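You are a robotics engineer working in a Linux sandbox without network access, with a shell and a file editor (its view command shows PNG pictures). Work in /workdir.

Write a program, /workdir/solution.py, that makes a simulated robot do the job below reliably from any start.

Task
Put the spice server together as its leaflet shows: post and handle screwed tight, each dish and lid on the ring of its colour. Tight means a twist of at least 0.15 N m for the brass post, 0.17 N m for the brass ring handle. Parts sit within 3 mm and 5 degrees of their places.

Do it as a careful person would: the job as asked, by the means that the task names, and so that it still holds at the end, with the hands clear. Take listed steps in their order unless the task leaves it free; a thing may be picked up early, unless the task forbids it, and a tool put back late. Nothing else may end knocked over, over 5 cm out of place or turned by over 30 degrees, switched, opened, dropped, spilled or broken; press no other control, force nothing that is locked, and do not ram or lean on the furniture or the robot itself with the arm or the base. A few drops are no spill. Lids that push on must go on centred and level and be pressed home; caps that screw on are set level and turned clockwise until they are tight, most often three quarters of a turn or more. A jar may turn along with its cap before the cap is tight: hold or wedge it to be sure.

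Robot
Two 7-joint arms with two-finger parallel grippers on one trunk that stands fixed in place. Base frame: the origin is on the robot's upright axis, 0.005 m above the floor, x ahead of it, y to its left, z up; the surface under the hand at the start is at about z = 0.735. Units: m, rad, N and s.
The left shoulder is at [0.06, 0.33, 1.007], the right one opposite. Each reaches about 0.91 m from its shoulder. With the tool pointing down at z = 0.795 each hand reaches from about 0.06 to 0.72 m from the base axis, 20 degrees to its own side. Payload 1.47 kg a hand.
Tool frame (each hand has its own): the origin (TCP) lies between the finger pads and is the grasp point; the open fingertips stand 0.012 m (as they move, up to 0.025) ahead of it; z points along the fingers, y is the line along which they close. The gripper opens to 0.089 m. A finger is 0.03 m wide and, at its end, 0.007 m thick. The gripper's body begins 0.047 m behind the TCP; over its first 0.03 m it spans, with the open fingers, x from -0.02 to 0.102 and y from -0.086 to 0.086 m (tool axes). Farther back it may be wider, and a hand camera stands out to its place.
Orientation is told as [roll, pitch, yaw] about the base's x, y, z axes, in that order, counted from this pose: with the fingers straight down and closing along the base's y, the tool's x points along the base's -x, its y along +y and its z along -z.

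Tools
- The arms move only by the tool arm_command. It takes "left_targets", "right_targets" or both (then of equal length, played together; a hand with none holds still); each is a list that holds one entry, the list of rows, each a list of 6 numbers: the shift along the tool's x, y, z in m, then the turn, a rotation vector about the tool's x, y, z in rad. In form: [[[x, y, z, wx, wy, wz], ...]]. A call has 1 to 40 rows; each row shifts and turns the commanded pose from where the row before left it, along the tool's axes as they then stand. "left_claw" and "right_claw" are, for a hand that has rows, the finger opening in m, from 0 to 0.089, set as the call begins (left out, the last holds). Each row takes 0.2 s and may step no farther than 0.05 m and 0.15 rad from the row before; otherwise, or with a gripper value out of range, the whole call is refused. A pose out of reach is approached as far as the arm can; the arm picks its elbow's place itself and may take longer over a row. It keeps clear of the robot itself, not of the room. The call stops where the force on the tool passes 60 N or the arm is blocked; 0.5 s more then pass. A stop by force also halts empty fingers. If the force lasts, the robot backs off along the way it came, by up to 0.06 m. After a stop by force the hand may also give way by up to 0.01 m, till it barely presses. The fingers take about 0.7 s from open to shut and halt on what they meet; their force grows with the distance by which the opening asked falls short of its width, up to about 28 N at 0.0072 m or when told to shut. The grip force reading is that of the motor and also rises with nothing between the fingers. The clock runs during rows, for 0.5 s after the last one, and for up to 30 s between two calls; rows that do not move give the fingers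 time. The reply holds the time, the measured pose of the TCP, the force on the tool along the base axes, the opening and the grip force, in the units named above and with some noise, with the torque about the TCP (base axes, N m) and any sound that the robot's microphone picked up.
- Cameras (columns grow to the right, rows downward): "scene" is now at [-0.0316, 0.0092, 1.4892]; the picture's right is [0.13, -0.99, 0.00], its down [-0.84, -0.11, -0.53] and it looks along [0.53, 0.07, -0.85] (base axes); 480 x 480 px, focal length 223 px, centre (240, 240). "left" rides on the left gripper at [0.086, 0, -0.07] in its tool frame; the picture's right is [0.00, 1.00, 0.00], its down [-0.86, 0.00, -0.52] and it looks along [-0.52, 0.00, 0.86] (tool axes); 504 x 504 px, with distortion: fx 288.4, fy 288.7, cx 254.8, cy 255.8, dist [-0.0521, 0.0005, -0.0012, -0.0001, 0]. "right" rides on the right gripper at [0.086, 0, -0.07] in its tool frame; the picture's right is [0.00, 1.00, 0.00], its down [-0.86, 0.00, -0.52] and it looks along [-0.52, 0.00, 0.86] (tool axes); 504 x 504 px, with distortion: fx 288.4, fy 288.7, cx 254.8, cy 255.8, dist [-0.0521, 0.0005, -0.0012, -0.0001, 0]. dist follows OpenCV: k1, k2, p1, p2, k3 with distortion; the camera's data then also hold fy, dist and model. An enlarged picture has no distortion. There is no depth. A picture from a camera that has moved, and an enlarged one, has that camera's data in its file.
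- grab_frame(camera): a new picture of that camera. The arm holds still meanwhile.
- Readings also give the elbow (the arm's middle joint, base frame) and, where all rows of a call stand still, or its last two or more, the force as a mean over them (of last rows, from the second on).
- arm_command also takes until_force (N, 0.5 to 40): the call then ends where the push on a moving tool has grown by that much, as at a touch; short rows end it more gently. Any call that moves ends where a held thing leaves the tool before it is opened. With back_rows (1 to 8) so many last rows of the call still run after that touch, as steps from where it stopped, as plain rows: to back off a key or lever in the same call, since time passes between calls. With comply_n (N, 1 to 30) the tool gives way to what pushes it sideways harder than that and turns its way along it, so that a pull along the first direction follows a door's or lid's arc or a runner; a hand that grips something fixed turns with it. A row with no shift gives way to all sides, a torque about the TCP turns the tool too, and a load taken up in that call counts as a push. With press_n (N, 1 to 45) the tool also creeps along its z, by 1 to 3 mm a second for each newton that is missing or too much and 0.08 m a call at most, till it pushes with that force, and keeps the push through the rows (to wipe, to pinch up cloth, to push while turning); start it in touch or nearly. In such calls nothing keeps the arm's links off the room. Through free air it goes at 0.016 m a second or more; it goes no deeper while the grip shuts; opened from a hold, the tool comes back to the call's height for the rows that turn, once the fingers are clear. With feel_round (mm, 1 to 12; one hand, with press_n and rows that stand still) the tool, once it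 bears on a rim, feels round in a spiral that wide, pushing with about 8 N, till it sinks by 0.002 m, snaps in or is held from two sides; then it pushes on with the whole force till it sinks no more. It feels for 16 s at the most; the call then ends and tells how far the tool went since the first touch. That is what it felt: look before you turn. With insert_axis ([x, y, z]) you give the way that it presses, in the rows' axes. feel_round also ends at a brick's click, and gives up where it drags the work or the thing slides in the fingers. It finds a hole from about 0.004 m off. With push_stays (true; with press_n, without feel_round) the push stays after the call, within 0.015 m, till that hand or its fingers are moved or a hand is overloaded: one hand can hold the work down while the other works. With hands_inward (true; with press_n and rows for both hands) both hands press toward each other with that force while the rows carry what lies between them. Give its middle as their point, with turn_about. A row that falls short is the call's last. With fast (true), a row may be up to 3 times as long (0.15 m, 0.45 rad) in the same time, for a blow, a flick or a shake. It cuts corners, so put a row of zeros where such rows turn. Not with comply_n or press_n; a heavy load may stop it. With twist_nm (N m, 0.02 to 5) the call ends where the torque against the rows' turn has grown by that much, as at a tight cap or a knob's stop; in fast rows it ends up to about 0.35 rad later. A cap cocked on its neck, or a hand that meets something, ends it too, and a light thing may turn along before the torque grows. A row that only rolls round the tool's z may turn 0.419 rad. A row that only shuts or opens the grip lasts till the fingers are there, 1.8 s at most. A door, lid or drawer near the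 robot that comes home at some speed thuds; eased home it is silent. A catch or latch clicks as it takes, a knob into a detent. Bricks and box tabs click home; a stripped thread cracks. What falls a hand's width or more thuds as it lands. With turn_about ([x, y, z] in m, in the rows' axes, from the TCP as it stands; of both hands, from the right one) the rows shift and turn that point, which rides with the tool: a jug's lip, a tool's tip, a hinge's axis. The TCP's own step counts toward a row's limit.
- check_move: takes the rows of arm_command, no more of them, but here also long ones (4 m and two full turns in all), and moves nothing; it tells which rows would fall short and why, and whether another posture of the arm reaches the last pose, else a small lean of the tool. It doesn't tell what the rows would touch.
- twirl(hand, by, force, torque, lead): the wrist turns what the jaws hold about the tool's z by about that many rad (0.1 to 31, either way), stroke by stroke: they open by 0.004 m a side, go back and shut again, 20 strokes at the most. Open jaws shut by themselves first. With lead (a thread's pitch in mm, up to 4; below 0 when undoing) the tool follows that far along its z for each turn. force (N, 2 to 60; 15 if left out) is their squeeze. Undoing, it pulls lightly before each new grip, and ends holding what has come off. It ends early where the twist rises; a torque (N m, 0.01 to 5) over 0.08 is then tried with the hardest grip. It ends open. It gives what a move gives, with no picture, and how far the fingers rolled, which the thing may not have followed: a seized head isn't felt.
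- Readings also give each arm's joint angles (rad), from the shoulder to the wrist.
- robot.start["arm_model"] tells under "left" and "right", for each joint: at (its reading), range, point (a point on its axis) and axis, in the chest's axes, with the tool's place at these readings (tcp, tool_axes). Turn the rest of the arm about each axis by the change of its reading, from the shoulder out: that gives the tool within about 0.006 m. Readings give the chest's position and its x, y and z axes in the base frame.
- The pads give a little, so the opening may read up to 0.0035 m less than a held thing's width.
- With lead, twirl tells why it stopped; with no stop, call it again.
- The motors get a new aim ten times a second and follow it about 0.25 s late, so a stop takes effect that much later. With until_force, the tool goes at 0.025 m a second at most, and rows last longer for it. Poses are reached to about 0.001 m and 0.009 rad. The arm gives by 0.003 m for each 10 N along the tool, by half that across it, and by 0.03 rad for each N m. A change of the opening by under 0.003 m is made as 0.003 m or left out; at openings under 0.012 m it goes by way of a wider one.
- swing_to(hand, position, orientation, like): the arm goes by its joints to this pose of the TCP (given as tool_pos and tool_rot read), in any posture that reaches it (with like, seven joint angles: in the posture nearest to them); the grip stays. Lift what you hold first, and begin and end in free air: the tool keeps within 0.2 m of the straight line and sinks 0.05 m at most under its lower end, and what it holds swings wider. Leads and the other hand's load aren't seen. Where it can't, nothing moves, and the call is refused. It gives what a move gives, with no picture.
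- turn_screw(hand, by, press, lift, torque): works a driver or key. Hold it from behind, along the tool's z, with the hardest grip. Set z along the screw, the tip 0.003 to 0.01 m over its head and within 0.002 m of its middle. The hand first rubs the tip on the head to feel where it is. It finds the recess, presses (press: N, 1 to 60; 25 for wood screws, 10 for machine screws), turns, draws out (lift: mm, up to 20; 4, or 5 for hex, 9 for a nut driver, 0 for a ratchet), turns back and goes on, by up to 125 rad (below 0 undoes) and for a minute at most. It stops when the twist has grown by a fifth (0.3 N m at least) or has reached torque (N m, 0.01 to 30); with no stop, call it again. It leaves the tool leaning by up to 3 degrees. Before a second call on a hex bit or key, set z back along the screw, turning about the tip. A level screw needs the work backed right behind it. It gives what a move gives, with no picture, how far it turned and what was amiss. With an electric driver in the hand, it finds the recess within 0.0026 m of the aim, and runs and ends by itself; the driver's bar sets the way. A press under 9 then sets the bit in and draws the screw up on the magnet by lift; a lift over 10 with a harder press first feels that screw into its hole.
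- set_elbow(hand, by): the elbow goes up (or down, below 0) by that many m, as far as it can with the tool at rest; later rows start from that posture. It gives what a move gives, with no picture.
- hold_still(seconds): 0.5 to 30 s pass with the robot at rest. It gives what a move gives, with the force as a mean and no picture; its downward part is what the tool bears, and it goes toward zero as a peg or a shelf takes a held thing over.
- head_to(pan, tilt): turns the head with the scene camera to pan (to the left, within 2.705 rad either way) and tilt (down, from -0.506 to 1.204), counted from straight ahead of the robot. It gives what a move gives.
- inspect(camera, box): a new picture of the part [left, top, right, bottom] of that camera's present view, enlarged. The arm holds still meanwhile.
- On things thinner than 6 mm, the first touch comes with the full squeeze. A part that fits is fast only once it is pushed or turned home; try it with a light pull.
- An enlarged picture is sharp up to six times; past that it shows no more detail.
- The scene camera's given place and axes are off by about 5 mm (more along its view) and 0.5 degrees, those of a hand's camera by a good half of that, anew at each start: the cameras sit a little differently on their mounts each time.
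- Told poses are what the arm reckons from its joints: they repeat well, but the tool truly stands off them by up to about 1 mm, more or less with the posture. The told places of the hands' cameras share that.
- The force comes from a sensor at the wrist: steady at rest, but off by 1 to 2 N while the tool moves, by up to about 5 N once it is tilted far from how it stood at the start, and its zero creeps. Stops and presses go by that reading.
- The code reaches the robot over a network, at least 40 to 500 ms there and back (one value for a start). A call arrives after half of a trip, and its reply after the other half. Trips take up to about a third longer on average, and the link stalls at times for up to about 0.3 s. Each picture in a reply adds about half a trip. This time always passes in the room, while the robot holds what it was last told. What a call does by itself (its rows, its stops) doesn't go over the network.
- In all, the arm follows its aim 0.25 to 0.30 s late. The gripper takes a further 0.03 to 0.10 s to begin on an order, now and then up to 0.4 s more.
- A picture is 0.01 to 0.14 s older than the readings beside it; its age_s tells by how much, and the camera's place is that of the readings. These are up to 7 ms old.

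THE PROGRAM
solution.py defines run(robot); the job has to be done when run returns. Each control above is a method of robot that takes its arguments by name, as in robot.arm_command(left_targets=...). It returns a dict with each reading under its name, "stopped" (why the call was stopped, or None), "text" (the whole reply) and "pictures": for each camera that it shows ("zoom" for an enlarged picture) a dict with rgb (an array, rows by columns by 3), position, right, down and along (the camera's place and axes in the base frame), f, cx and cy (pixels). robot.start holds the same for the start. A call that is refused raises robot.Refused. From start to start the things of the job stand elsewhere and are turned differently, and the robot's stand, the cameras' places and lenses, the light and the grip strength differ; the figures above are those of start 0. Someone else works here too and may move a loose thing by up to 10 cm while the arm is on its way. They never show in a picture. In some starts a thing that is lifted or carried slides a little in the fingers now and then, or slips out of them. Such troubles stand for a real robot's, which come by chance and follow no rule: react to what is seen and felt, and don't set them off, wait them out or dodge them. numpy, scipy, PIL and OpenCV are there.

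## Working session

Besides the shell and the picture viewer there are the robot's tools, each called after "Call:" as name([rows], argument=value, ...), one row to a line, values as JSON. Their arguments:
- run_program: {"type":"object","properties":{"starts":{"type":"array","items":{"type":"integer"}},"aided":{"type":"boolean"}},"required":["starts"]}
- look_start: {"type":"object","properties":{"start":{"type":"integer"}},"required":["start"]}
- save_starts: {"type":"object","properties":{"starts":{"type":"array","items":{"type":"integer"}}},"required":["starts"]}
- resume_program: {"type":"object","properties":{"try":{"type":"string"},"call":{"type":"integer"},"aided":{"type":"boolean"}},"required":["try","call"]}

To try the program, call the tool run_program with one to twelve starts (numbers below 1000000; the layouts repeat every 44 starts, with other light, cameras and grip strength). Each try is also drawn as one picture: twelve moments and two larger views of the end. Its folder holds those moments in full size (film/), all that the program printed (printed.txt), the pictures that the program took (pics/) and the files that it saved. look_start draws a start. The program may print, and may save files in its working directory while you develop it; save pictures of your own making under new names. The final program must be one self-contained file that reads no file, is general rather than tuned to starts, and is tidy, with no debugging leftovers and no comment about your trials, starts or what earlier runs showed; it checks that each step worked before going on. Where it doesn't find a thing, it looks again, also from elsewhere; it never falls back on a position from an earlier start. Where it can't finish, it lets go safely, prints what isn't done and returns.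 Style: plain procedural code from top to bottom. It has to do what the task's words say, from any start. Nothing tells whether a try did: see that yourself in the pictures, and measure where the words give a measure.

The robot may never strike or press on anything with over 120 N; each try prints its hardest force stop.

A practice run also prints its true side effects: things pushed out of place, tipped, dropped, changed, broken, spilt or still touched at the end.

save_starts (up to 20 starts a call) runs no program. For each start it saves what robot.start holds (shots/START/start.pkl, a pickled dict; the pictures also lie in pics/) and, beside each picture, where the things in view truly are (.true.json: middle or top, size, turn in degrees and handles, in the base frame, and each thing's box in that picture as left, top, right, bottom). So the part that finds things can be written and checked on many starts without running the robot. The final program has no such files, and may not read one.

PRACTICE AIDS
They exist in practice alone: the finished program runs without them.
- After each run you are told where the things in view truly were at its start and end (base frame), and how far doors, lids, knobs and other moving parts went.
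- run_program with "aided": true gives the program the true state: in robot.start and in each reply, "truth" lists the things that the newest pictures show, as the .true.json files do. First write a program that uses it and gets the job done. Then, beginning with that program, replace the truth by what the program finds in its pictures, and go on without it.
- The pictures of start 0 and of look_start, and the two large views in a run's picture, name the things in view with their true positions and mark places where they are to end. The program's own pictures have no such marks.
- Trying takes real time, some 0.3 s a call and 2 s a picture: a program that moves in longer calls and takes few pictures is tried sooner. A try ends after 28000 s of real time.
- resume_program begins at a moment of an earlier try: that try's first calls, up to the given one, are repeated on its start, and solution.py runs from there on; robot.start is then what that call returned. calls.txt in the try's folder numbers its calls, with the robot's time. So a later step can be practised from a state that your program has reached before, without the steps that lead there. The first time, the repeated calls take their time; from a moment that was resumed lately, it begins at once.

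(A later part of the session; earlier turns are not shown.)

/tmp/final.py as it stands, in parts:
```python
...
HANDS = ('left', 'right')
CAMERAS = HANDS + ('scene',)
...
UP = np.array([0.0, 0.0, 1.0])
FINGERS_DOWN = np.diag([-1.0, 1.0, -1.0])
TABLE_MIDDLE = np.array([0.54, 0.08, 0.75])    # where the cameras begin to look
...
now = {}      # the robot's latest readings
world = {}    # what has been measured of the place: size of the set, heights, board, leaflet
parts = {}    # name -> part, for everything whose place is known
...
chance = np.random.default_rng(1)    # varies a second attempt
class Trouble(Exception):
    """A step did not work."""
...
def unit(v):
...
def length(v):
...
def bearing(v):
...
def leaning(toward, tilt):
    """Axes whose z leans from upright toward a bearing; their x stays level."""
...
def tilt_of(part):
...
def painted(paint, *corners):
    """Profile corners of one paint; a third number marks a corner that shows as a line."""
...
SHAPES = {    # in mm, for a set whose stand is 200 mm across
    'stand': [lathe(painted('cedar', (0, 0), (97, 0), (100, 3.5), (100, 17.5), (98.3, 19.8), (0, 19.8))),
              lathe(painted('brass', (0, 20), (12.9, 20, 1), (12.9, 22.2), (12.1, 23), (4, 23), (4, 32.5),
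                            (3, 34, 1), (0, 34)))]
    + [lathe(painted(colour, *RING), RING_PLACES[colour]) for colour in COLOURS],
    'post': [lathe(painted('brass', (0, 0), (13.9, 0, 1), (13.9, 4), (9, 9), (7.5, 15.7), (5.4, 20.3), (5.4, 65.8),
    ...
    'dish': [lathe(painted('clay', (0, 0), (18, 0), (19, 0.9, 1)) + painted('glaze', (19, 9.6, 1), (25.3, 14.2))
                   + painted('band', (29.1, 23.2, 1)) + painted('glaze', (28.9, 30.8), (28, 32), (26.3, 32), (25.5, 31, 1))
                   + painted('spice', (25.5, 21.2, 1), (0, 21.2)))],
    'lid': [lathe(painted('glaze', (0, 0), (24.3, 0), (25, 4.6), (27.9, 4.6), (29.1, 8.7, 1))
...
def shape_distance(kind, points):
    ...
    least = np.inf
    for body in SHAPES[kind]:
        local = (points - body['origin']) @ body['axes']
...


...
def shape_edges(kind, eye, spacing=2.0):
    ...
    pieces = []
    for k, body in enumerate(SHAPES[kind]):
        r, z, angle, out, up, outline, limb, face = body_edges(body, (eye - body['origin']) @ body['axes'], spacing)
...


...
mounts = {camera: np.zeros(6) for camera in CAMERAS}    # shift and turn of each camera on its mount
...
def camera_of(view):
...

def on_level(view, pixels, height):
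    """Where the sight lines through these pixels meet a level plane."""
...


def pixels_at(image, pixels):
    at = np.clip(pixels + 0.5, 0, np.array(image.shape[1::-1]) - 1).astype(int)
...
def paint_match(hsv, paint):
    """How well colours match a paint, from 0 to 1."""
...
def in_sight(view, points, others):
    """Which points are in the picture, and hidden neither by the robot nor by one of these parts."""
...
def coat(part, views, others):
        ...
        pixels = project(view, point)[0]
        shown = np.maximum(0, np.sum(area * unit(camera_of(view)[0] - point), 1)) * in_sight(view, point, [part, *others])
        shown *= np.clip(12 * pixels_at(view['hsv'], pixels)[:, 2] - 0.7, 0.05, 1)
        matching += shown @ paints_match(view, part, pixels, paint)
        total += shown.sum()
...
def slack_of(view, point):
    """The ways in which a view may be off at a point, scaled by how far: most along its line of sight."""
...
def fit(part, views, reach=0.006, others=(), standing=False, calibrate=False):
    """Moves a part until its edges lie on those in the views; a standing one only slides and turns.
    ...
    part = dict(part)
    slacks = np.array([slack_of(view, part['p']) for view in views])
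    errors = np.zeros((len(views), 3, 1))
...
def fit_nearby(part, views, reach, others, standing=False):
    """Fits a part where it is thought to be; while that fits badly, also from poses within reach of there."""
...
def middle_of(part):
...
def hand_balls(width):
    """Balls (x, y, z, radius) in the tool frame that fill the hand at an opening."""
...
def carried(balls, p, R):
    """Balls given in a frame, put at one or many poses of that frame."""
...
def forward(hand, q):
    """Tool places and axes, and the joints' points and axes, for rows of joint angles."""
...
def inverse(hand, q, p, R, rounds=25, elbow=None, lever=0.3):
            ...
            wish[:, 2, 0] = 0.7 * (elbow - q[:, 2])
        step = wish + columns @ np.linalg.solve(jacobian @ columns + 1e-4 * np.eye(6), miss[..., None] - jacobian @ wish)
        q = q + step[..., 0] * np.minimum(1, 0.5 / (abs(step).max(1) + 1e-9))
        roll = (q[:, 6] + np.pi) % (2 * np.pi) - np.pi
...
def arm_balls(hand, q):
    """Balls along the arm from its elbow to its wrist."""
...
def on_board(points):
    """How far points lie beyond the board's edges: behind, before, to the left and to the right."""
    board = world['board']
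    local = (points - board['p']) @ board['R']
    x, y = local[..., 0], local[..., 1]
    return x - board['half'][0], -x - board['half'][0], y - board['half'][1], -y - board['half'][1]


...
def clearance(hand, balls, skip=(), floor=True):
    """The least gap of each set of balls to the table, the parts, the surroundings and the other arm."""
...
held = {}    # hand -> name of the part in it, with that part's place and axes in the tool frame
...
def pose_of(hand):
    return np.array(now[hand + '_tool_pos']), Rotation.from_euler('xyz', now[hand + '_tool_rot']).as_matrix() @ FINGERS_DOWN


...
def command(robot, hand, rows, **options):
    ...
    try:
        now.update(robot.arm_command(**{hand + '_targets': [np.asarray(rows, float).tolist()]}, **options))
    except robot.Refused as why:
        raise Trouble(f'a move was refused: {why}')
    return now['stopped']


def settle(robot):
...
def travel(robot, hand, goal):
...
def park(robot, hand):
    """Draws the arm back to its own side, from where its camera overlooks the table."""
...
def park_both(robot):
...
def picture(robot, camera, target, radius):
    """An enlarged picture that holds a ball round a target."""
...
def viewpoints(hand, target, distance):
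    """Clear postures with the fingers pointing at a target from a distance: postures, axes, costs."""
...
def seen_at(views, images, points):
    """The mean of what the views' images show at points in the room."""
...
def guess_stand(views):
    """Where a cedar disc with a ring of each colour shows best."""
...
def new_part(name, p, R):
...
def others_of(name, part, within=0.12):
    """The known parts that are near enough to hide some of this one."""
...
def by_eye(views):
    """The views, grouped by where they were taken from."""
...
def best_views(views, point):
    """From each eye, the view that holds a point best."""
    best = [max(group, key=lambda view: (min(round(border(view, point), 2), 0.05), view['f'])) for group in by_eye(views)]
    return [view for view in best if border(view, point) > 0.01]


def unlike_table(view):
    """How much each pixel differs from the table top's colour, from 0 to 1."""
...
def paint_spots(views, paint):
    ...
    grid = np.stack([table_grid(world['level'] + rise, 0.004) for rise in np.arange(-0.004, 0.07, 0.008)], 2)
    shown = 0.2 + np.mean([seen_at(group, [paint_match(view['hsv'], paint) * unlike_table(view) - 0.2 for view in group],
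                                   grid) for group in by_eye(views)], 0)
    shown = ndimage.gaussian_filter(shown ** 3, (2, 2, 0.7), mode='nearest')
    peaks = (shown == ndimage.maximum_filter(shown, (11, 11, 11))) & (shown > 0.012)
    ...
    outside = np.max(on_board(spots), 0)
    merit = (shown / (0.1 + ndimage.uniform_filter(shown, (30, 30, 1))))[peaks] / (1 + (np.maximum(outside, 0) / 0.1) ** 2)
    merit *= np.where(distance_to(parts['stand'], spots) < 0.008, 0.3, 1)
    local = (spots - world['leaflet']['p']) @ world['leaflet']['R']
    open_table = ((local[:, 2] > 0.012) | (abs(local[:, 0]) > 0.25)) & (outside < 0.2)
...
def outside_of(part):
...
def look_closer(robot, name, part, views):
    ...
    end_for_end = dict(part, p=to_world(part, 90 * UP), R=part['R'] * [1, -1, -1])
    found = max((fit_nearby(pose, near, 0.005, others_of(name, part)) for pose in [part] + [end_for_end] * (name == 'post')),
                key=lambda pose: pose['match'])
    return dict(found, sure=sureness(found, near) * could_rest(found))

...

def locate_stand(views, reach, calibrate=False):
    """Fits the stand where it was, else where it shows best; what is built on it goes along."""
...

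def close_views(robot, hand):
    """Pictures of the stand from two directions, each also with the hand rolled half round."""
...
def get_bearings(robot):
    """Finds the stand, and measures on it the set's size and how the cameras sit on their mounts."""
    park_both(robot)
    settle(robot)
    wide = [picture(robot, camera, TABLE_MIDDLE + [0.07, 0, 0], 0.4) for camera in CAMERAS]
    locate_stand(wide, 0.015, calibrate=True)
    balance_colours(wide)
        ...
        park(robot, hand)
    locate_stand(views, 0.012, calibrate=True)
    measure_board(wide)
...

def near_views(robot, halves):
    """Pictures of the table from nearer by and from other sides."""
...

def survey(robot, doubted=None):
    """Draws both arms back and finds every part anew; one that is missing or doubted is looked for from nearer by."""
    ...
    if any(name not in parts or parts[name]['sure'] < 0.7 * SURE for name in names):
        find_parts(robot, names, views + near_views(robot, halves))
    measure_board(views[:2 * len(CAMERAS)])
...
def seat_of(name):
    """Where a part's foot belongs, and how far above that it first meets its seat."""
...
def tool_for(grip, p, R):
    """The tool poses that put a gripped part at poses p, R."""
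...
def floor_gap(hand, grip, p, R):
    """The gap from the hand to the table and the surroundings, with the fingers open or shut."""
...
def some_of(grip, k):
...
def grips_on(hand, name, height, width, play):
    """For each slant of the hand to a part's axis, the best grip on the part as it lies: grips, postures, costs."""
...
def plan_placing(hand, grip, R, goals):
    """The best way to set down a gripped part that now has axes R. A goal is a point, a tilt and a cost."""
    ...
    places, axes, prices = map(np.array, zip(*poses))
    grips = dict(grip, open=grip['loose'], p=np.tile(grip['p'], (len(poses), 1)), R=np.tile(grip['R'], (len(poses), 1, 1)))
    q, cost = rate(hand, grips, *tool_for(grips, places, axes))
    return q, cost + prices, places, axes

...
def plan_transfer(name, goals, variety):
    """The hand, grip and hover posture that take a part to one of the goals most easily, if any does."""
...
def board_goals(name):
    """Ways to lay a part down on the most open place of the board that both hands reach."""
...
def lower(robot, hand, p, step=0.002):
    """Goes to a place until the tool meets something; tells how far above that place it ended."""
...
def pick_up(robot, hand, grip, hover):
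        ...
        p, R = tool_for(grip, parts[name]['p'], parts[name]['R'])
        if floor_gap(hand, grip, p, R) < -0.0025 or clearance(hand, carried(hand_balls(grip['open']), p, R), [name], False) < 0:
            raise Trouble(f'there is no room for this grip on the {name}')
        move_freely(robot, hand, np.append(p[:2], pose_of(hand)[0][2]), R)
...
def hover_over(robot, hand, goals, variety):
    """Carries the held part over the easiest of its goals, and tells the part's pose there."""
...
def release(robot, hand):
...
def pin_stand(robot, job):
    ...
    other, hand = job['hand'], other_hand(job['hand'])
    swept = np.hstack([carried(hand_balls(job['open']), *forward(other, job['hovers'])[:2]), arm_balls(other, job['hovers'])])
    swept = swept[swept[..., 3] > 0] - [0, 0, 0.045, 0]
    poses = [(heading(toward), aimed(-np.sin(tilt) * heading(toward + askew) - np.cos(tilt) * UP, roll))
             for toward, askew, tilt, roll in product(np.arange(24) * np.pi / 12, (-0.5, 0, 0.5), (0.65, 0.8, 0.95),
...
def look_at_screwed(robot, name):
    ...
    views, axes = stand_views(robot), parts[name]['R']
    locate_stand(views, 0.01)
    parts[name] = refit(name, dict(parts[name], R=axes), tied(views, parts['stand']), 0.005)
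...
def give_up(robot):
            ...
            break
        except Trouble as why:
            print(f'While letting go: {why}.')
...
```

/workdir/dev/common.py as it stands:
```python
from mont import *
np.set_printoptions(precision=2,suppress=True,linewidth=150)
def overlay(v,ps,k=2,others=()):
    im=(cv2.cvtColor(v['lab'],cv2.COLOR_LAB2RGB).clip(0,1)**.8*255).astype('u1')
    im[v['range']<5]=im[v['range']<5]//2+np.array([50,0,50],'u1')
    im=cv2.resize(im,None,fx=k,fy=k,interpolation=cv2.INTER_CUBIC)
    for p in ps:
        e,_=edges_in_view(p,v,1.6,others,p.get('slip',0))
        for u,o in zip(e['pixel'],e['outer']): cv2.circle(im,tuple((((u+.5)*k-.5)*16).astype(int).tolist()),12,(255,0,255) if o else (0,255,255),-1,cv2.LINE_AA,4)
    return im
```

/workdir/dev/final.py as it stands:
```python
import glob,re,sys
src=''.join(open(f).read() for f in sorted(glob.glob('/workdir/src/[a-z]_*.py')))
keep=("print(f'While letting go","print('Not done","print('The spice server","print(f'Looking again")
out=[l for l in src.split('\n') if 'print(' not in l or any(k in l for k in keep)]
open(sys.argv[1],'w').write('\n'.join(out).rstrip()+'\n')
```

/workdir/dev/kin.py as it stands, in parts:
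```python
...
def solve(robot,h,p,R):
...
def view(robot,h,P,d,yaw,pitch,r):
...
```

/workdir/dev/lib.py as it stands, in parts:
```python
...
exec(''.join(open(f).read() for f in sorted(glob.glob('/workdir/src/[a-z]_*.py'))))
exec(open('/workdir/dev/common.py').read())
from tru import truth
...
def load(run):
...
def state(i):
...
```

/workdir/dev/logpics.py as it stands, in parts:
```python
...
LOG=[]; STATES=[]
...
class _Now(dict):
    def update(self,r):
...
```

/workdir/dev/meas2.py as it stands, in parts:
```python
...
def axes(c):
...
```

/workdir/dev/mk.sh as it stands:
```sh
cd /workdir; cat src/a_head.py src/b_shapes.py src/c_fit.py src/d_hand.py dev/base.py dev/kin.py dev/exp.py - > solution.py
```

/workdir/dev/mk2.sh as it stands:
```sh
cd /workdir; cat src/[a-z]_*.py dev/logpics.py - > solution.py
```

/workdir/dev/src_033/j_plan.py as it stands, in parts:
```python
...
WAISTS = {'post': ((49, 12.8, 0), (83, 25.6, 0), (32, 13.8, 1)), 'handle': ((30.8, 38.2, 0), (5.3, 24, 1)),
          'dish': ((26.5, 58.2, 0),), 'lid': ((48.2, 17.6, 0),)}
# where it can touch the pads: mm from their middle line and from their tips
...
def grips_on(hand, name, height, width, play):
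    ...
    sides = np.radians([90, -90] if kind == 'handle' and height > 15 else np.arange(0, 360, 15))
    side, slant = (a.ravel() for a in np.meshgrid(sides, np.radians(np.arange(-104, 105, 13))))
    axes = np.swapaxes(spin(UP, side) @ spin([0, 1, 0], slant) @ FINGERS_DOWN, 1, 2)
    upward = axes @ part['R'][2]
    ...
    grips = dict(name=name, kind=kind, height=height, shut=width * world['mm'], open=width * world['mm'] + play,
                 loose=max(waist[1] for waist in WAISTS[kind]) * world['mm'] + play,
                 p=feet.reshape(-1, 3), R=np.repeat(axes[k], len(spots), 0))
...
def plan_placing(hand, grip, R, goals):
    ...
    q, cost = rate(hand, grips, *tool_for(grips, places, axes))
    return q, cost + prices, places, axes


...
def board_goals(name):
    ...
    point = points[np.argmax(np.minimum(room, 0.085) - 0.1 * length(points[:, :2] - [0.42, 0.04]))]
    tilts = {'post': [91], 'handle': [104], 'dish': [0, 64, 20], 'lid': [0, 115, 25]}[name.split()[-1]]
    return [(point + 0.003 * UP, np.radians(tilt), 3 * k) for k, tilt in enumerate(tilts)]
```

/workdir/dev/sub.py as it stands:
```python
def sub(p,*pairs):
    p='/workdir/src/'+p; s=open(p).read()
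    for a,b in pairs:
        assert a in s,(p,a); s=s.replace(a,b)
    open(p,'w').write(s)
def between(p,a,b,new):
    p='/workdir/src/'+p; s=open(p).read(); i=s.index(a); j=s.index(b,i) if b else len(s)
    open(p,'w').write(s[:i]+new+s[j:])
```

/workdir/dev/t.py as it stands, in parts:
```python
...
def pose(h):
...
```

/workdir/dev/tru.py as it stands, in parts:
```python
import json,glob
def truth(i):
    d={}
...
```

```bash
cd /workdir && python3 - <<'E'
exec(open('dev/sub.py').read())
between('i_look.py','def locate_stand(','def close_views(','''def halves():
    """The middles of the work place's left and right halves."""
    board = world.get('board', dict(p=TABLE_MIDDLE, R=np.eye(3)))
    return [board['p'] + board['R'] @ [0.02, side * 0.17, 0] for side in (1, -1)]


def near_views(robot):
    """Pictures of the table from nearer by and from other sides. Something is amiss, so the hands stay high."""
    views, surveyed = [], world['surveyed']
    world['surveyed'] = False
    for hand, half in zip(HANDS, halves()):
        for shift in (-0.1, 0.12) * (hand not in held):
            target = half + [shift, 0, 0]
            q, _, cost = viewpoints(hand, target, 0.24)
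            if len(q):
                travel(robot, hand, q[np.argmin(cost + chance.random(len(q)))])
                settle(robot)
                views.append(picture(robot, hand, target, 0.3))
        park(robot, hand)
    world['surveyed'] = surveyed
    return views


def riders(stand):
    """The mounted parts, as they stand with the stand at this pose."""
    moved = {}
    for name, part in parts.items():
        if name in mounted:
            turn = stand['R'] @ parts['stand']['R'].T
            moved[name] = dict(part, p=stand['p'] + turn @ (part['p'] - parts['stand']['p']), R=turn @ part['R'])
    return moved


def move_stand(stand):
    parts.update(riders(stand), stand=stand)


def fit_stand(views, reach, calibrate):
    """Fits the stand where it was, else where it shows best."""
    found = dict(score=0.0)
    if 'stand' in parts:
        found = fit(parts['stand'], views, reach, riders(parts['stand']).values(), True, calibrate)
    if found['score'] > 0.5:
        return found
    guess = guess_stand(views)
    return max(found, fit(guess, views, 0.015, riders(guess).values(), True, calibrate), key=lambda one: one['score'])


def locate_stand(robot, views, reach, calibrate=False):
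    """Finds the stand in these views, or with more of them from elsewhere; what is built on it goes along."""
    found = fit_stand(views, reach, calibrate)
    if found['score'] < 0.35:
        found = fit_stand(views + near_views(robot), reach, calibrate)
    if found['score'] < 0.35:
        raise Trouble('the stand is not to be seen')
    move_stand(found)
    if calibrate:
        world['level'] = found['p'][2]


''')
s=open('src/i_look.py').read(); a=s.index('def near_views(robot, halves)'); b=s.index('def survey('); open('src/i_look.py','w').write(s[:a]+s[b:])
sub('i_look.py',
("locate_stand(wide, 0.015","locate_stand(robot, wide, 0.015"),("locate_stand(views, 0.012","locate_stand(robot, views, 0.012"),
("""    board = world['board']
    halves = [board['p'] + board['R'] @ [0.02, side * 0.17, 0] for side in (1, -1)]
    views = [picture(robot, camera, half, 0.28) for camera in CAMERAS for half in halves]
    locate_stand(views, 0.006)
""","""    views = [picture(robot, camera, half, 0.28) for camera in CAMERAS for half in halves()]
    locate_stand(robot, views, 0.006)
"""),("near_views(robot, halves))","near_views(robot))"),
("""on their mounts.\"\"\"
    park_both(robot)
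""","""on their mounts.\"\"\"
    world['mm'] = 0.001
    park_both(robot)
"""))
sub('l_screw.py',("locate_stand(views, 0.01)","locate_stand(robot, views, 0.01)"),
("""    swept = np.hstack([carried(hand_balls(job['open']), *forward(other, job['hovers'])[:2]), arm_balls(other, job['hovers'])])
""","""    swept = np.hstack([carried(hand_balls(job['open']), *forward(other, job['hovers'])[:2]),
                       arm_balls(other, job['hovers'])])
"""))
sub('c_fit.py',("slacks = np.array([slack_of(view, part['p']) for view in views])","slacks = np.reshape([slack_of(view, part['p']) for view in views], (-1, 3, 3))"),
("""        shown = np.maximum(0, np.sum(area * unit(camera_of(view)[0] - point), 1)) * in_sight(view, point, [part, *others])
""","""        shown = np.maximum(0, np.sum(area * unit(camera_of(view)[0] - point), 1))
        shown *= in_sight(view, point, [part, *others])
"""))
sub('b_shapes.py',("""                   + painted('band', (29.1, 23.2, 1)) + painted('glaze', (28.9""","""                   + painted('band', (29.1, 23.2, 1))
                   + painted('glaze', (28.9"""))
sub('e_arm.py',("""        step = wish + columns @ np.linalg.solve(jacobian @ columns + 1e-4 * np.eye(6), miss[..., None] - jacobian @ wish)
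""","""        damped = jacobian @ columns + 1e-4 * np.eye(6)
        step = wish + columns @ np.linalg.solve(damped, miss[..., None] - jacobian @ wish)
"""))
sub('f_move.py',("""    return np.array(now[hand + '_tool_pos']), Rotation.from_euler('xyz', now[hand + '_tool_rot']).as_matrix() @ FINGERS_DOWN
""","""    turn = Rotation.from_euler('xyz', now[hand + '_tool_rot']).as_matrix()
    return np.array(now[hand + '_tool_pos']), turn @ FINGERS_DOWN
"""),
("""    try:
        now.update(robot.arm_command(**{hand + '_targets': [np.asarray(rows, float).tolist()]}, **options))
    except robot.Refused as why:
        raise Trouble(f'a move was refused: {why}')
""","""    now.update(robot.arm_command(**{hand + '_targets': [np.asarray(rows, float).tolist()]}, **options))
"""))
sub('h_search.py',("""view['f'])) for group in by_eye(views)]
""","""view['f']))
            for group in by_eye(views)]
"""),
("""    shown = 0.2 + np.mean([seen_at(group, [paint_match(view['hsv'], paint) * unlike_table(view) - 0.2 for view in group],
                                   grid) for group in by_eye(views)], 0)
    shown = ndimage.gaussian_filter(shown ** 3,""","""    shown = [0.2 + seen_at(group, [paint_match(view['hsv'], paint) * unlike_table(view) - 0.2 for view in group], grid)
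             for group in by_eye(views)]
    shown = ndimage.gaussian_filter(np.mean(shown, 0) ** 3,"""),
("""(30, 30, 1))))[peaks] / (1 + (np.maximum(outside, 0) / 0.1) ** 2)
""","""(30, 30, 1))))[peaks]
    merit /= 1 + (np.maximum(outside, 0) / 0.1) ** 2
"""),
("""    found = max((fit_nearby(pose, near, 0.005, others_of(name, part)) for pose in [part] + [end_for_end] * (name == 'post')),
                key=lambda pose: pose['match'])
""","""    poses = [part, end_for_end] if name == 'post' else [part]
    found = max((fit_nearby(pose, near, 0.005, others_of(name, part)) for pose in poses), key=lambda one: one['match'])
"""))
sub('j_plan.py',("""    grips = dict(grip, open=grip['loose'], p=np.tile(grip['p'], (len(poses), 1)), R=np.tile(grip['R'], (len(poses), 1, 1)))
""","""    grips = dict(grip, open=grip['loose'], p=np.tile(grip['p'], (len(poses), 1)),
                 R=np.tile(grip['R'], (len(poses), 1, 1)))
"""))
sub('k_carry.py',("""        if floor_gap(hand, grip, p, R) < -0.0025 or clearance(hand, carried(hand_balls(grip['open']), p, R), [name], False) < 0:
""","""        gap = clearance(hand, carried(hand_balls(grip['open']), p, R), skip=[name], floor=False)
        if gap < 0 or floor_gap(hand, grip, p, R) < -0.0025:
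"""))
s=open('src/m_run.py').read(); open('src/m_run.py','w').write(s.replace('except Trouble as why','except (Trouble, robot.Refused) as why'))
E
python3 dev/final.py /tmp/final.py; awk 'length>120' /tmp/final.py | wc -l
cat > dev/lint.py <<'E'
import ast,sys,builtins,re
src=open(sys.argv[1]).read(); t=ast.parse(src)
top=set(dir(builtins))
for n in t.body:
    if isinstance(n,(ast.FunctionDef,ast.ClassDef)): top.add(n.name)
    elif isinstance(n,(ast.Import,ast.ImportFrom)): top|={a.asname or a.name for a in n.names}
    elif isinstance(n,ast.Assign): top|={x.id for g in n.targets for x in ast.walk(g) if isinstance(x,ast.Name)}
loads={x.id for x in ast.walk(t) if isinstance(x,ast.Name) and isinstance(x.ctx,ast.Load)}
print('unused top',top-set(dir(builtins))-loads)
for f in t.body:
    if isinstance(f,ast.FunctionDef):
        st={x.id for x in ast.walk(f) if isinstance(x,ast.Name) and isinstance(x.ctx,ast.Store)}|{x.arg for x in ast.walk(f) if isinstance(x,ast.arg)}|{x.name for x in ast.walk(f) if isinstance(x,ast.ExceptHandler) and x.name}
        ld={x.id for x in ast.walk(f) if isinstance(x,ast.Name) and isinstance(x.ctx,ast.Load)}
        if st-ld-{'_'}: print(f.name,'unused',st-ld-{'_'})
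        if ld-st-top: print(f.name,'undefined',ld-st-top)
        if st&top-{'_'}: print(f.name,'shadows',st&top)
E
python3 dev/lint.py /tmp/final.py
```

```text
0
unused top {'on_level', 'run'}
vector_of shadows {'turn'}
shape_edges unused {'k'}
make_view shadows {'picture'}
camera_of shadows {'mount'}
fit shadows {'turn'}
fit_nearby shadows {'turn'}
pose_of shadows {'turn'}
move shadows {'turn'}
clear_ways shadows {'rise'}
paint_spots shadows {'rise'}
riders shadows {'turn'}
room_for shadows {'rise'}
plan_placing shadows {'turn'}
```

```bash
cd /workdir && python3 - <<'E'
exec(open('dev/sub.py').read())
import re,glob
s=open('src/c_fit.py').read(); a=s.index('def on_level'); b=s.index('def pixels_at'); open('dev/common.py','a').write('\n'+s[a:b]); open('src/c_fit.py','w').write(s[:a]+s[b:])
sub('b_shapes.py',("for k, body in enumerate(SHAPES[kind]):","for body in SHAPES[kind]:"))
for f in glob.glob('src/*.py'):
    s=open(f).read()
    for a,b in (('turn','turn_round'),('rise','lift'),('mount','mount_part'),('picture','look')):
        s=re.sub(r'(?<![\w.])'+a+r'\(robot',b+'(robot',s)
    open(f,'w').write(s)
E
python3 dev/final.py /tmp/final.py; awk 'length>120' /tmp/final.py | wc -l; python3 dev/lint.py /tmp/final.py; grep -n "lift\b\|look\b" /tmp/final.py | grep -v "(robot" | head
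cat > dev/x_inject.py <<'E'


_fs=fit_stand; _n=[0]
def fit_stand(views,reach,calibrate):
    _n[0]+=1
    r=dict(score=0.0) if _n[0] in (1,4) else _fs(views,reach,calibrate)
    print('FITSTAND',_n[0],len(views),round(r['score'],2),world['mm']); return r
_first=[True]
def undone(): return ['green dish'] if START[0] else ['post']
START=[0]
def line_up(robot,hand,height): raise Trouble('injected')
MOST_ATTEMPTS=2
_pob=put_on_board
def put_on_board(robot,hand,variety=0):
    if not START[0]: raise Trouble('injected board')
    _pob(robot,hand,variety)
_run2=run
def run(robot):
    START[0]=robot.start['left_tool_pos'][2]<1.09
    _run2(robot)
E
sh dev/mk2.sh < dev/x_inject.py; python3 -c "
import pickle
for s in (0,1,7,15,17,37,42): print(s,pickle.load(open(f'shots/{s}/start.pkl','rb'))['left_tool_pos'])"
```

```text
0
unused top {'run'}
20:TABLE_MIDDLE = np.array([0.54, 0.08, 0.75])    # where the cameras begin to look
0 [0.3741, 0.1166, 1.0981]
1 [0.4336, 0.3181, 1.0512]
7 [0.4378, 0.15, 1.0385]
15 [0.4052, 0.2223, 1.0308]
17 [0.4481, 0.1167, 1.043]
37 [0.3558, 0.1643, 1.0927]
42 [0.4072, 0.2203, 1.0364]
```

Call:
run_program(starts=[0,1])

```text
start 0: the program ran to its end; ended at 226 s after 146 calls; force stops 0; side effects: none; picture: runs/036_start0/film.png
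truly, at the start (base frame, m): round cedar stand middle [0.528, 0.043, 0.765], turned -99.0 degrees; blue salt dish middle [0.509, 0.277, 0.763], turned 26.0 degrees; small blue cone lid middle [0.62, -0.16, 0.775], turned -164.0 degrees; green cumin dish middle [0.597, 0.214, 0.763], turned -57.0 degrees; small green cone lid middle [0.447, -0.18, 0.775], turned 95.0 degrees; yellow paprika dish middle [0.373, 0.148, 0.763], turned 136.0 degrees; small yellow cone lid middle [0.313, -0.145, 0.775], turned 108.0 degrees; brass post middle [0.543, -0.098, 0.761], turned 174.0 degrees; brass ring handle middle [0.662, 0.08, 0.749], turned -99.0 degrees; grey wooden board middle [0.483, 0.049, 0.741], turned -99.0 degrees; red napkin middle [0.7, -0.302, 0.759], its own corners [[0.76, -0.218, 0.736], [0.682, -0.27, 0.735], [0.669, -0.412, 0.735], [0.759, -0.271, 0.735]], 17% lying open; crank knob middle [0.548, -0.456, 0.751], turned -99.0 degrees
truly, at the end (base frame, m): round cedar stand middle [0.528, 0.043, 0.765], turned -99.0 degrees; blue salt dish middle [0.509, 0.277, 0.763], turned 26.0 degrees; small blue cone lid middle [0.62, -0.16, 0.775], turned -164.0 degrees; green cumin dish middle [0.597, 0.214, 0.763], turned -57.0 degrees; small green cone lid middle [0.447, -0.18, 0.775], turned 95.0 degrees; yellow paprika dish middle [0.373, 0.148, 0.763], turned 136.0 degrees; small yellow cone lid middle [0.313, -0.145, 0.775], turned 108.0 degrees; brass post middle [0.366, -0.028, 0.761], turned 15.0 degrees; brass ring handle middle [0.662, 0.08, 0.749], turned -99.0 degrees
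Looking again: injected.
Looking again: injected.
While letting go: injected board.
Not done: post
real 217 cpu 50 pics 67

start 1: the program ran to its end; ended at 215 s after 149 calls; force stops 0; side effects: none; picture: runs/036_start1/film.png
truly, at the start (base frame, m): round cedar stand middle [0.535, 0.117, 0.761], turned -97.0 degrees; blue salt dish middle [0.55, 0.354, 0.76], turned -87.0 degrees; small blue cone lid middle [0.556, -0.145, 0.77], turned 20.0 degrees; green cumin dish middle [0.67, 0.344, 0.76], turned 27.0 degrees; small green cone lid middle [0.407, -0.122, 0.77], turned 138.0 degrees; yellow paprika dish middle [0.421, 0.393, 0.76], turned -129.0 degrees; small yellow cone lid middle [0.384, 0.161, 0.77], turned 50.0 degrees; brass post middle [0.408, -0.001, 0.758], turned 50.0 degrees; brass ring handle middle [0.366, 0.291, 0.753], turned 119.0 degrees; grey wooden board middle [0.493, 0.123, 0.739], turned -97.0 degrees
truly, at the end (base frame, m): round cedar stand middle [0.535, 0.117, 0.761], turned -97.0 degrees; blue salt dish middle [0.55, 0.354, 0.76], turned -87.0 degrees; small blue cone lid middle [0.556, -0.145, 0.77], turned 20.0 degrees; green cumin dish middle [0.49, -0.051, 0.76], turned 114.0 degrees; small green cone lid middle [0.407, -0.122, 0.77], turned 138.0 degrees; yellow paprika dish middle [0.421, 0.393, 0.76], turned -129.0 degrees; small yellow cone lid middle [0.384, 0.161, 0.77], turned 50.0 degrees; brass post middle [0.411, -0.003, 0.757], turned -37.0 degrees; brass ring handle middle [0.366, 0.291, 0.753], turned 119.0 degrees; grey wooden board middle [0.493, 0.123, 0.739], turned -97.0 degrees
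Looking again: the green dish is not where it was.
Looking again: injected.
Not done: green dish
real 209 cpu 55 pics 69
```

```bash
cd /workdir && sh dev/mk2.sh </dev/null; grep -v closer runs/036_start1/log.txt | cut -c1-130 | head -24; grep FITSTAND runs/036_start0/log.txt
```

```text
FITSTAND 1 3 0.0 0.001
FITSTAND 2 7 0.74 0.0009338461971264782
FITSTAND 3 11 0.85 0.0009333844310046222
FITSTAND 4 6 0.0 0.0009333844310046222
FITSTAND 5 10 0.79 0.0009333844310046222
survey 92.5 ss:0.00 bd:0.57 bl:0.70 gd:0.63 gl:0.68 yd:0.69 yl:0.79 hh:0.76 pp:0.74
green dish 92.5
  plan green dish left 0.51 0.0 (54, 68)
    refit green dish 0.9 0.95 0.95 1.0 [ 1.1 -0.1 -0.2] 0.4 49
    refit green dish 0.89 0.95 0.95 1.0 [ 0. -0. -0.] 0.0 49
    refit green dish 0.14 0.13 0.14 1.0 [ -1.8  -6.1 -13.5] 51.2 50
Looking again: the green dish is not where it was.
FITSTAND 6 6 0.79 0.0009333844310046222
survey 141.1 ss:0.00 bd:0.47 bl:0.58 gl:0.61 yd:0.62 yl:0.76 hh:0.74 pp:0.70 gd:0.58
green dish 141.1
  plan green dish left 1.57 -13.0 (54, 68)
    refit green dish 0.85 0.91 0.94 1.0 [ 0.6 -0.3 -0.3] 0.0 60
    refit green dish 0.85 0.91 0.95 1.0 [ 0.1 -0.   0.1] 0.0 60
    refit green dish 0.88 0.93 0.92 1.0 [-0.4  0.1 -0.7] 0.2 61
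    refit green dish 0.87 0.92 0.93 2.0 [ 0.1 -0.   0.1] 0.1 61
   down False [ 0.1  0.9 -1.4] False [0.2 0.  0.1] 11.1
    refit green dish 0.96 0.93 0.91 0.64 [-0.3  1.  -1.1] 0.0 62
Looking again: injected.
FITSTAND 7 6 0.79 0.0009333844310046222
FITSTAND 1 3 0.0 0.001
FITSTAND 2 7 0.79 0.0010728198083312008
FITSTAND 3 11 0.86 0.001073064317978523
FITSTAND 4 6 0.0 0.001073064317978523
FITSTAND 5 10 0.81 0.001073064317978523
FITSTAND 6 6 0.85 0.001073064317978523
FITSTAND 7 6 0.84 0.001073064317978523
```

```bash
cd /workdir && cat > /tmp/c.py <<'E'
exec(open('/workdir/dev/lib.py').read())
load('036_start1'); state(49)
for name,tilt in (('green dish',180),('green dish',95),('green lid',115),('post',0),('handle',0)):
    old=copy.deepcopy(parts[name]); pt=board_goals(name)[0][0]-.003*UP
    p=new_part(name,pt.copy(),leaning(1.,np.radians(tilt))); p['p'][2]+=world['level']-outside_of(p)[:,2].min(); parts[name]=p
    t=time.time(); print(name,tilt); pl=plan_transfer(name,[(seat_of(name)[0],0,0)],0)
    if not pl:
        pl=plan_transfer(name,board_goals(name),0)
        if pl:
            q,c,pp,ax=plan_placing(pl[0],pl[1],p['R'],board_goals(name)); print('   to tilt',np.degrees(np.arccos(ax[np.argmin(c)][2,2])))
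    print('   s',round(time.time()-t,1)); parts[name]=old
print(plan_transfer('green dish',[(pt+.004*UP,np.radians(135),0)],0) is not None)
E
python3 /tmp/c.py
```

```text
green dish 180
  plan green dish None inf None None
  plan green dish None inf None None
   s 0.1
green dish 95
  plan green dish left 1.63 -52.0 (54, 68)
   s 1.2
green lid 115
  plan green lid None inf None None
  plan green lid right 5.11 104.0 (16, 30)
   to tilt 115.0
   s 1.8
post 0
  plan post left 0.04 0.0 (24, 38)
   s 5.9
handle 0
  plan handle left 0.04 0.0 (36, 50)
   s 0.6
  plan green dish None inf None None
False
```

```bash
cd /workdir && python3 - <<'E'
exec(open('dev/sub.py').read())
sub('j_plan.py',
("""    side, slant = (a.ravel() for a in np.meshgrid(sides, np.radians(np.arange(-104, 105, 13))))
""","""    count = max(8, round(np.degrees(tilt_of(part)) / 13))
    side, slant = (a.ravel() for a in np.meshgrid(sides, np.radians(13 * np.arange(-count, count + 1))))
"""),
("""    return q, cost + prices, places, axes
""","""    facing_away = length(axes[:, :2, 2]) + axes[:, 0, 2]    # a lying part is easiest to right with its top this way
    return q, cost + prices + 2 * facing_away, places, axes
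"""),
("'dish': [0, 64, 20]","'dish': [0, 64, 20, 86]"))
sub('j_plan.py',("    # a lying part is easiest to right with its top this way","    # a part is best righted with its top toward the robot"))
E
cat > dev/right.py <<'E'
exec(open('/workdir/dev/lib.py').read())
import builtins
load(sys.argv[1]); k=[i for i,e in enumerate(LOG) if len(e[4][5])==2][6]; state(k); rng=np.random.default_rng(int(sys.argv[2]))
print=lambda *a:None
for name,tilt in (('green dish',180),('yellow dish',180),('blue dish',95),('blue dish',64),('green lid',115),('blue lid',115),('yellow lid',115))*2:
    old=copy.deepcopy(parts[name]); tw=rng.uniform(-3,3)
    p=new_part(name,np.zeros(3),leaning(tw,np.radians(tilt))); p['p']=middle_of(old)-middle_of(p); p['p'][2]+=world['level']-outside_of(p)[:,2].min(); parts[name]=p
    out=[]
    for step in range(5):
        pl=plan_transfer(name,[(seat_of(name)[0],0,0)],step+1)
        if pl: out.append('SEAT'); break
        g=board_goals(name); pl=plan_transfer(name,g,step+1)
        if not pl: out.append('none'); break
        q,c,pp,ax=plan_placing(pl[0],pl[1],parts[name]['R'],g); j=np.argmin(c+(step+1)*chance.random(len(c))); parts[name]=new_part(name,pp[j],ax[j])
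        out.append((round(np.degrees(tilt_of(parts[name]))),round(np.degrees(bearing(ax[j][:,2])))))
    builtins.print(name,tilt,round(np.degrees(tw)),*out); parts[name]=old
E
(python3 dev/right.py 034_start302 1 > /tmp/o1 &  python3 dev/right.py 033_start277 2 > /tmp/o2; wait); paste /tmp/o1 /tmp/o2
```

```text
green dish 180 4 (180, -101) (180, 138) (86, 109) SEAT	green dish 180 -82 (116, -157) SEAT
yellow dish 180 155 (180, -160) (86, 110) SEAT	yellow dish 180 -69 (180, -84) (180, 132) (86, 171) SEAT
blue dish 95 -122 SEAT	blue dish 95 108 SEAT
blue dish 64 154 SEAT	blue dish 64 -140 SEAT
green lid 115 -65 (115, 175) (115, -155) (115, -170) (115, 175) (115, 175)	green lid 115 34 (115, -176) (115, 169) (115, 154) (115, -146) (115, -146)
blue lid 115 -26 (115, 177) (115, -168) (115, -153) (115, -168) (115, 177)	blue lid 115 79 (115, 169) (115, 154) (115, -161) (115, -176) (115, -176)
yellow lid 115 113 (115, 173) (115, -142) (115, -172) (115, -172) (115, 173)	yellow lid 115 -107 (115, 178) (115, 163) (115, 178) (115, 178) (115, -137)
green dish 180 -31 (180, -76) (180, -39) (86, 119) SEAT	green dish 180 -153 (116, -168) SEAT
yellow dish 180 17 (180, -43) (86, 107) SEAT	yellow dish 180 -77 SEAT
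blue dish 95 -162 SEAT	blue dish 95 54 SEAT
blue dish 64 87 SEAT	blue dish 64 21 SEAT
green lid 115 13 (115, 148) (115, 148) (115, 178) (115, 163) (115, -122)	green lid 115 -120 SEAT
blue lid 115 -59 SEAT	blue lid 115 -23 (115, -158) (115, -173) (115, -173) (115, 172) (115, -143)
yellow lid 115 99 (115, -156) (115, 174) (115, -156) (115, 159) (115, 144)	yellow lid 115 58 (115, 163) (115, -167) (115, -152) (115, 163) (115, -167)
```

```bash
cd /workdir && cat > /tmp/c.py <<'E'
exec(open('/workdir/dev/lib.py').read())
load('034_start302'); k=[i for i,e in enumerate(LOG) if len(e[4][5])==2][6]; state(k)
name='green lid'; g=board_goals(name); pt=g[0][0]-.003*UP; print(pt)
for tw in (180,135,90,-90):
    p=new_part(name,np.zeros(3),leaning(np.radians(tw),np.radians(115))); p['p']=pt-middle_of(p); p['p'][2]+=world['level']-outside_of(p)[:,2].min(); parts[name]=p
    for hand in HANDS:
        G,H,C=grips_on(hand,name,48.2,17.6,.014)
        for k in range(len(C)):
            gr=some_of(G,k); P,R=tool_for(gr,p['p'],p['R'])
            print(tw,hand,round(np.degrees(np.arctan2(gr['R'][0,2],-gr['R'][2,2]))),round(C[k],1),np.round(R[:,2],2),'cam',round(R[2,0],2),[round(float(plan_placing(hand,gr,p['R'],[x])[1].min()),1) for x in g+[(seat_of(name)[0],0,0)]])
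E
python3 /tmp/c.py
```

```text
[ 0.52 -0.02  0.74]
180 left -117 2.5 [-0.03  0.   -1.  ] cam -0.03 [inf, 3.0, inf, inf]
180 left -104 2.1 [ 0.19  0.   -0.98] cam 0.19 [inf, 3.0, inf, inf]
180 left 104 2.1 [ 0.19  0.   -0.98] cam -0.19 [inf, 3.0, 8.5, inf]
180 left 117 1.0 [-0.03  0.   -1.  ] cam 0.03 [inf, 3.0, inf, inf]
180 right -117 2.5 [-0.03  0.   -1.  ] cam -0.03 [inf, 3.0, inf, inf]
180 right -104 2.1 [ 0.19  0.   -0.98] cam 0.19 [inf, 3.0, inf, inf]
180 right 104 2.1 [ 0.19  0.   -0.98] cam -0.19 [inf, 3.0, 8.6, inf]
180 right 117 1.0 [-0.03  0.   -1.  ] cam 0.03 [inf, 3.0, inf, inf]
135 left -117 2.5 [-0.02  0.02 -1.  ] cam -0.03 [inf, 3.0, inf, inf]
135 left -104 2.1 [ 0.13 -0.13 -0.98] cam 0.19 [inf, 3.0, inf, inf]
135 left 104 2.8 [ 0.13 -0.13 -0.98] cam -0.19 [inf, 3.0, 8.5, inf]
135 left 117 2.1 [-0.02  0.02 -1.  ] cam 0.03 [inf, 3.0, inf, inf]
135 right -117 2.5 [-0.02  0.02 -1.  ] cam -0.03 [inf, 3.0, inf, inf]
135 right -104 2.1 [ 0.13 -0.13 -0.98] cam 0.19 [inf, 3.0, inf, inf]
135 right 104 2.1 [ 0.13 -0.13 -0.98] cam -0.19 [inf, 3.0, 8.6, inf]
135 right 117 1.0 [-0.02  0.02 -1.  ] cam 0.03 [inf, 3.0, inf, inf]
90 left -117 2.5 [ 0.    0.03 -1.  ] cam -0.03 [inf, 3.0, inf, inf]
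90 left -104 2.1 [ 0.   -0.19 -0.98] cam 0.19 [inf, 3.0, inf, inf]
90 left 104 2.1 [ 0.   -0.19 -0.98] cam -0.19 [inf, 3.0, 8.5, inf]
90 left 117 1.0 [ 0.    0.03 -1.  ] cam 0.03 [inf, 3.0, inf, inf]
90 right -117 2.5 [ 0.    0.03 -1.  ] cam -0.03 [inf, 3.0, inf, inf]
90 right -104 2.1 [ 0.   -0.19 -0.98] cam 0.19 [inf, 3.0, inf, inf]
90 right 104 2.1 [ 0.   -0.19 -0.98] cam -0.19 [inf, 3.0, 8.6, inf]
90 right 117 1.0 [ 0.    0.03 -1.  ] cam 0.03 [inf, 3.0, inf, inf]
-90 left -117 2.5 [-0.   -0.03 -1.  ] cam -0.03 [inf, 3.0, inf, inf]
-90 left -104 2.1 [-0.    0.19 -0.98] cam 0.19 [inf, 3.0, inf, inf]
-90 left 104 2.1 [-0.    0.19 -0.98] cam -0.19 [inf, 3.0, 8.5, inf]
-90 left 117 1.0 [-0.   -0.03 -1.  ] cam 0.03 [inf, 3.0, inf, inf]
-90 right -117 2.5 [-0.   -0.03 -1.  ] cam -0.03 [inf, 3.0, inf, inf]
-90 right -104 2.1 [-0.    0.19 -0.98] cam 0.19 [inf, 3.0, inf, inf]
-90 right 104 2.1 [-0.    0.19 -0.98] cam -0.19 [inf, 3.0, 8.6, inf]
-90 right 117 1.0 [-0.   -0.03 -1.  ] cam 0.03 [inf, 3.0, inf, inf]
```

```bash
cd /workdir && python3 - <<'E'
exec(open('dev/sub.py').read())
sub('j_plan.py',
("'lid': ((48.2, 17.6, 0),)}","'lid': ((48.2, 17.6, 0), (8.7, 58.2, 3))}"),
("loose=max(waist[1] for waist in WAISTS[kind]) *","loose=max(waist[1] for waist in WAISTS[kind] if waist[0] >= height) *"),
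("'lid': [0, 115, 25]","'lid': [0, 25, 115]"))
E
sed -i 's/grips_on(hand,name,48.2,17.6,.014)/grips_on(hand,name,8.7,58.2,.014)/; s/for tw in (180,135,90,-90)/for tw in (180,90)/; s/for hand in HANDS/for hand in HANDS[:1]/' /tmp/c.py; python3 /tmp/c.py
(python3 dev/right.py 034_start302 1 > /tmp/o1 &  python3 dev/right.py 033_start277 2 > /tmp/o2; wait); paste /tmp/o1 /tmp/o2 | grep lid
```

```text
[ 0.52 -0.02  0.74]
180 left -117 2.5 [-0.03  0.   -1.  ] cam -0.03 [inf, inf, 6.0, inf]
180 left -104 0.9 [ 0.19  0.   -0.98] cam 0.19 [inf, inf, 6.0, inf]
180 left -91 0.8 [ 0.41  0.   -0.91] cam 0.41 [inf, inf, 6.1, inf]
180 left -78 0.9 [ 0.6  0.  -0.8] cam 0.6 [inf, inf, 6.2, inf]
180 left -65 1.2 [ 0.77  0.   -0.64] cam 0.77 [inf, 4.4, 6.3, inf]
180 left 65 2.7 [ 0.77 -0.   -0.64] cam -0.77 [inf, 3.3, 6.3, 0.4]
180 left 78 0.9 [ 0.6 -0.  -0.8] cam -0.6 [inf, 4.5, 6.2, 0.9]
180 left 91 0.8 [ 0.41  0.   -0.91] cam -0.41 [inf, 4.7, 6.1, inf]
180 left 104 0.9 [ 0.19  0.   -0.98] cam -0.19 [inf, inf, 6.0, inf]
180 left 117 1.0 [-0.03  0.   -1.  ] cam 0.03 [inf, inf, 6.0, inf]
90 left -117 2.5 [ 0.    0.03 -1.  ] cam -0.03 [inf, inf, 6.0, inf]
90 left -104 0.9 [ 0.   -0.19 -0.98] cam 0.19 [inf, inf, 6.0, inf]
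90 left -91 0.8 [ 0.   -0.41 -0.91] cam 0.41 [inf, inf, 6.1, inf]
90 left -78 0.9 [ 0.  -0.6 -0.8] cam 0.6 [inf, inf, 6.2, inf]
90 left -65 1.2 [ 0.   -0.77 -0.64] cam 0.77 [inf, 4.4, 6.3, inf]
90 left 78 1.4 [-0.25 -0.59 -0.77] cam -0.6 [inf, inf, 6.2, 2.0]
90 left 91 0.8 [ 0.   -0.41 -0.91] cam -0.41 [inf, 4.7, 6.1, inf]
90 left 104 0.9 [ 0.   -0.19 -0.98] cam -0.19 [inf, inf, 6.0, inf]
90 left 117 1.0 [ 0.    0.03 -1.  ] cam 0.03 [inf, inf, 6.0, inf]
green lid 115 -65 SEAT	green lid 115 34 SEAT
blue lid 115 -26 (115, -168) SEAT	blue lid 115 79 SEAT
yellow lid 115 113 SEAT	yellow lid 115 -107 SEAT
green lid 115 13 (115, 133) SEAT	green lid 115 -120 SEAT
blue lid 115 -59 SEAT	blue lid 115 -23 (115, 172) SEAT
yellow lid 115 99 SEAT	yellow lid 115 58 SEAT
```

```bash
cd /workdir && python3 - <<'E'
exec(open('dev/sub.py').read())
sub('j_plan.py',("'lid': [0, 25, 115]","'lid': [0, 25, 40, 115]"))
E
cat > dev/x_topple.py <<'E'


def undone(): return [n for n in ('green dish','green lid') if n not in mounted]
_wo=work_on; PRE=[('green lid',112),('green dish',80),('green dish',160)]; MOST_ATTEMPTS=11
def work_on(robot,name,variety):
    print('TILTS',{n:round(np.degrees(tilt_of(parts[n]))) for n in ('green dish','green lid') if n in parts})
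    if PRE and not held:
        n,t=PRE[0]; pt=board_goals(n)[0][0]; g=[(pt,np.radians(t-d),d/3) for d in (0,8,16,24,32)]
        pl=plan_transfer(n,g,0)
        if not pl: PRE.pop(0); raise Trouble('no pre plan')
        pick_up(robot,*pl); h=pl[0]; p,R=hover_over(robot,h,g,0); lower(robot,h,tool_for(held[h],p,R)[0]-.007*UP); release(robot,h); PRE.pop(0)
        print('PRE',n,np.degrees(np.arccos(R[2,2])))
    else: _wo(robot,name,max(1,variety-2))
E
sh dev/mk2.sh < dev/x_topple.py
```

```text
(no output)
```

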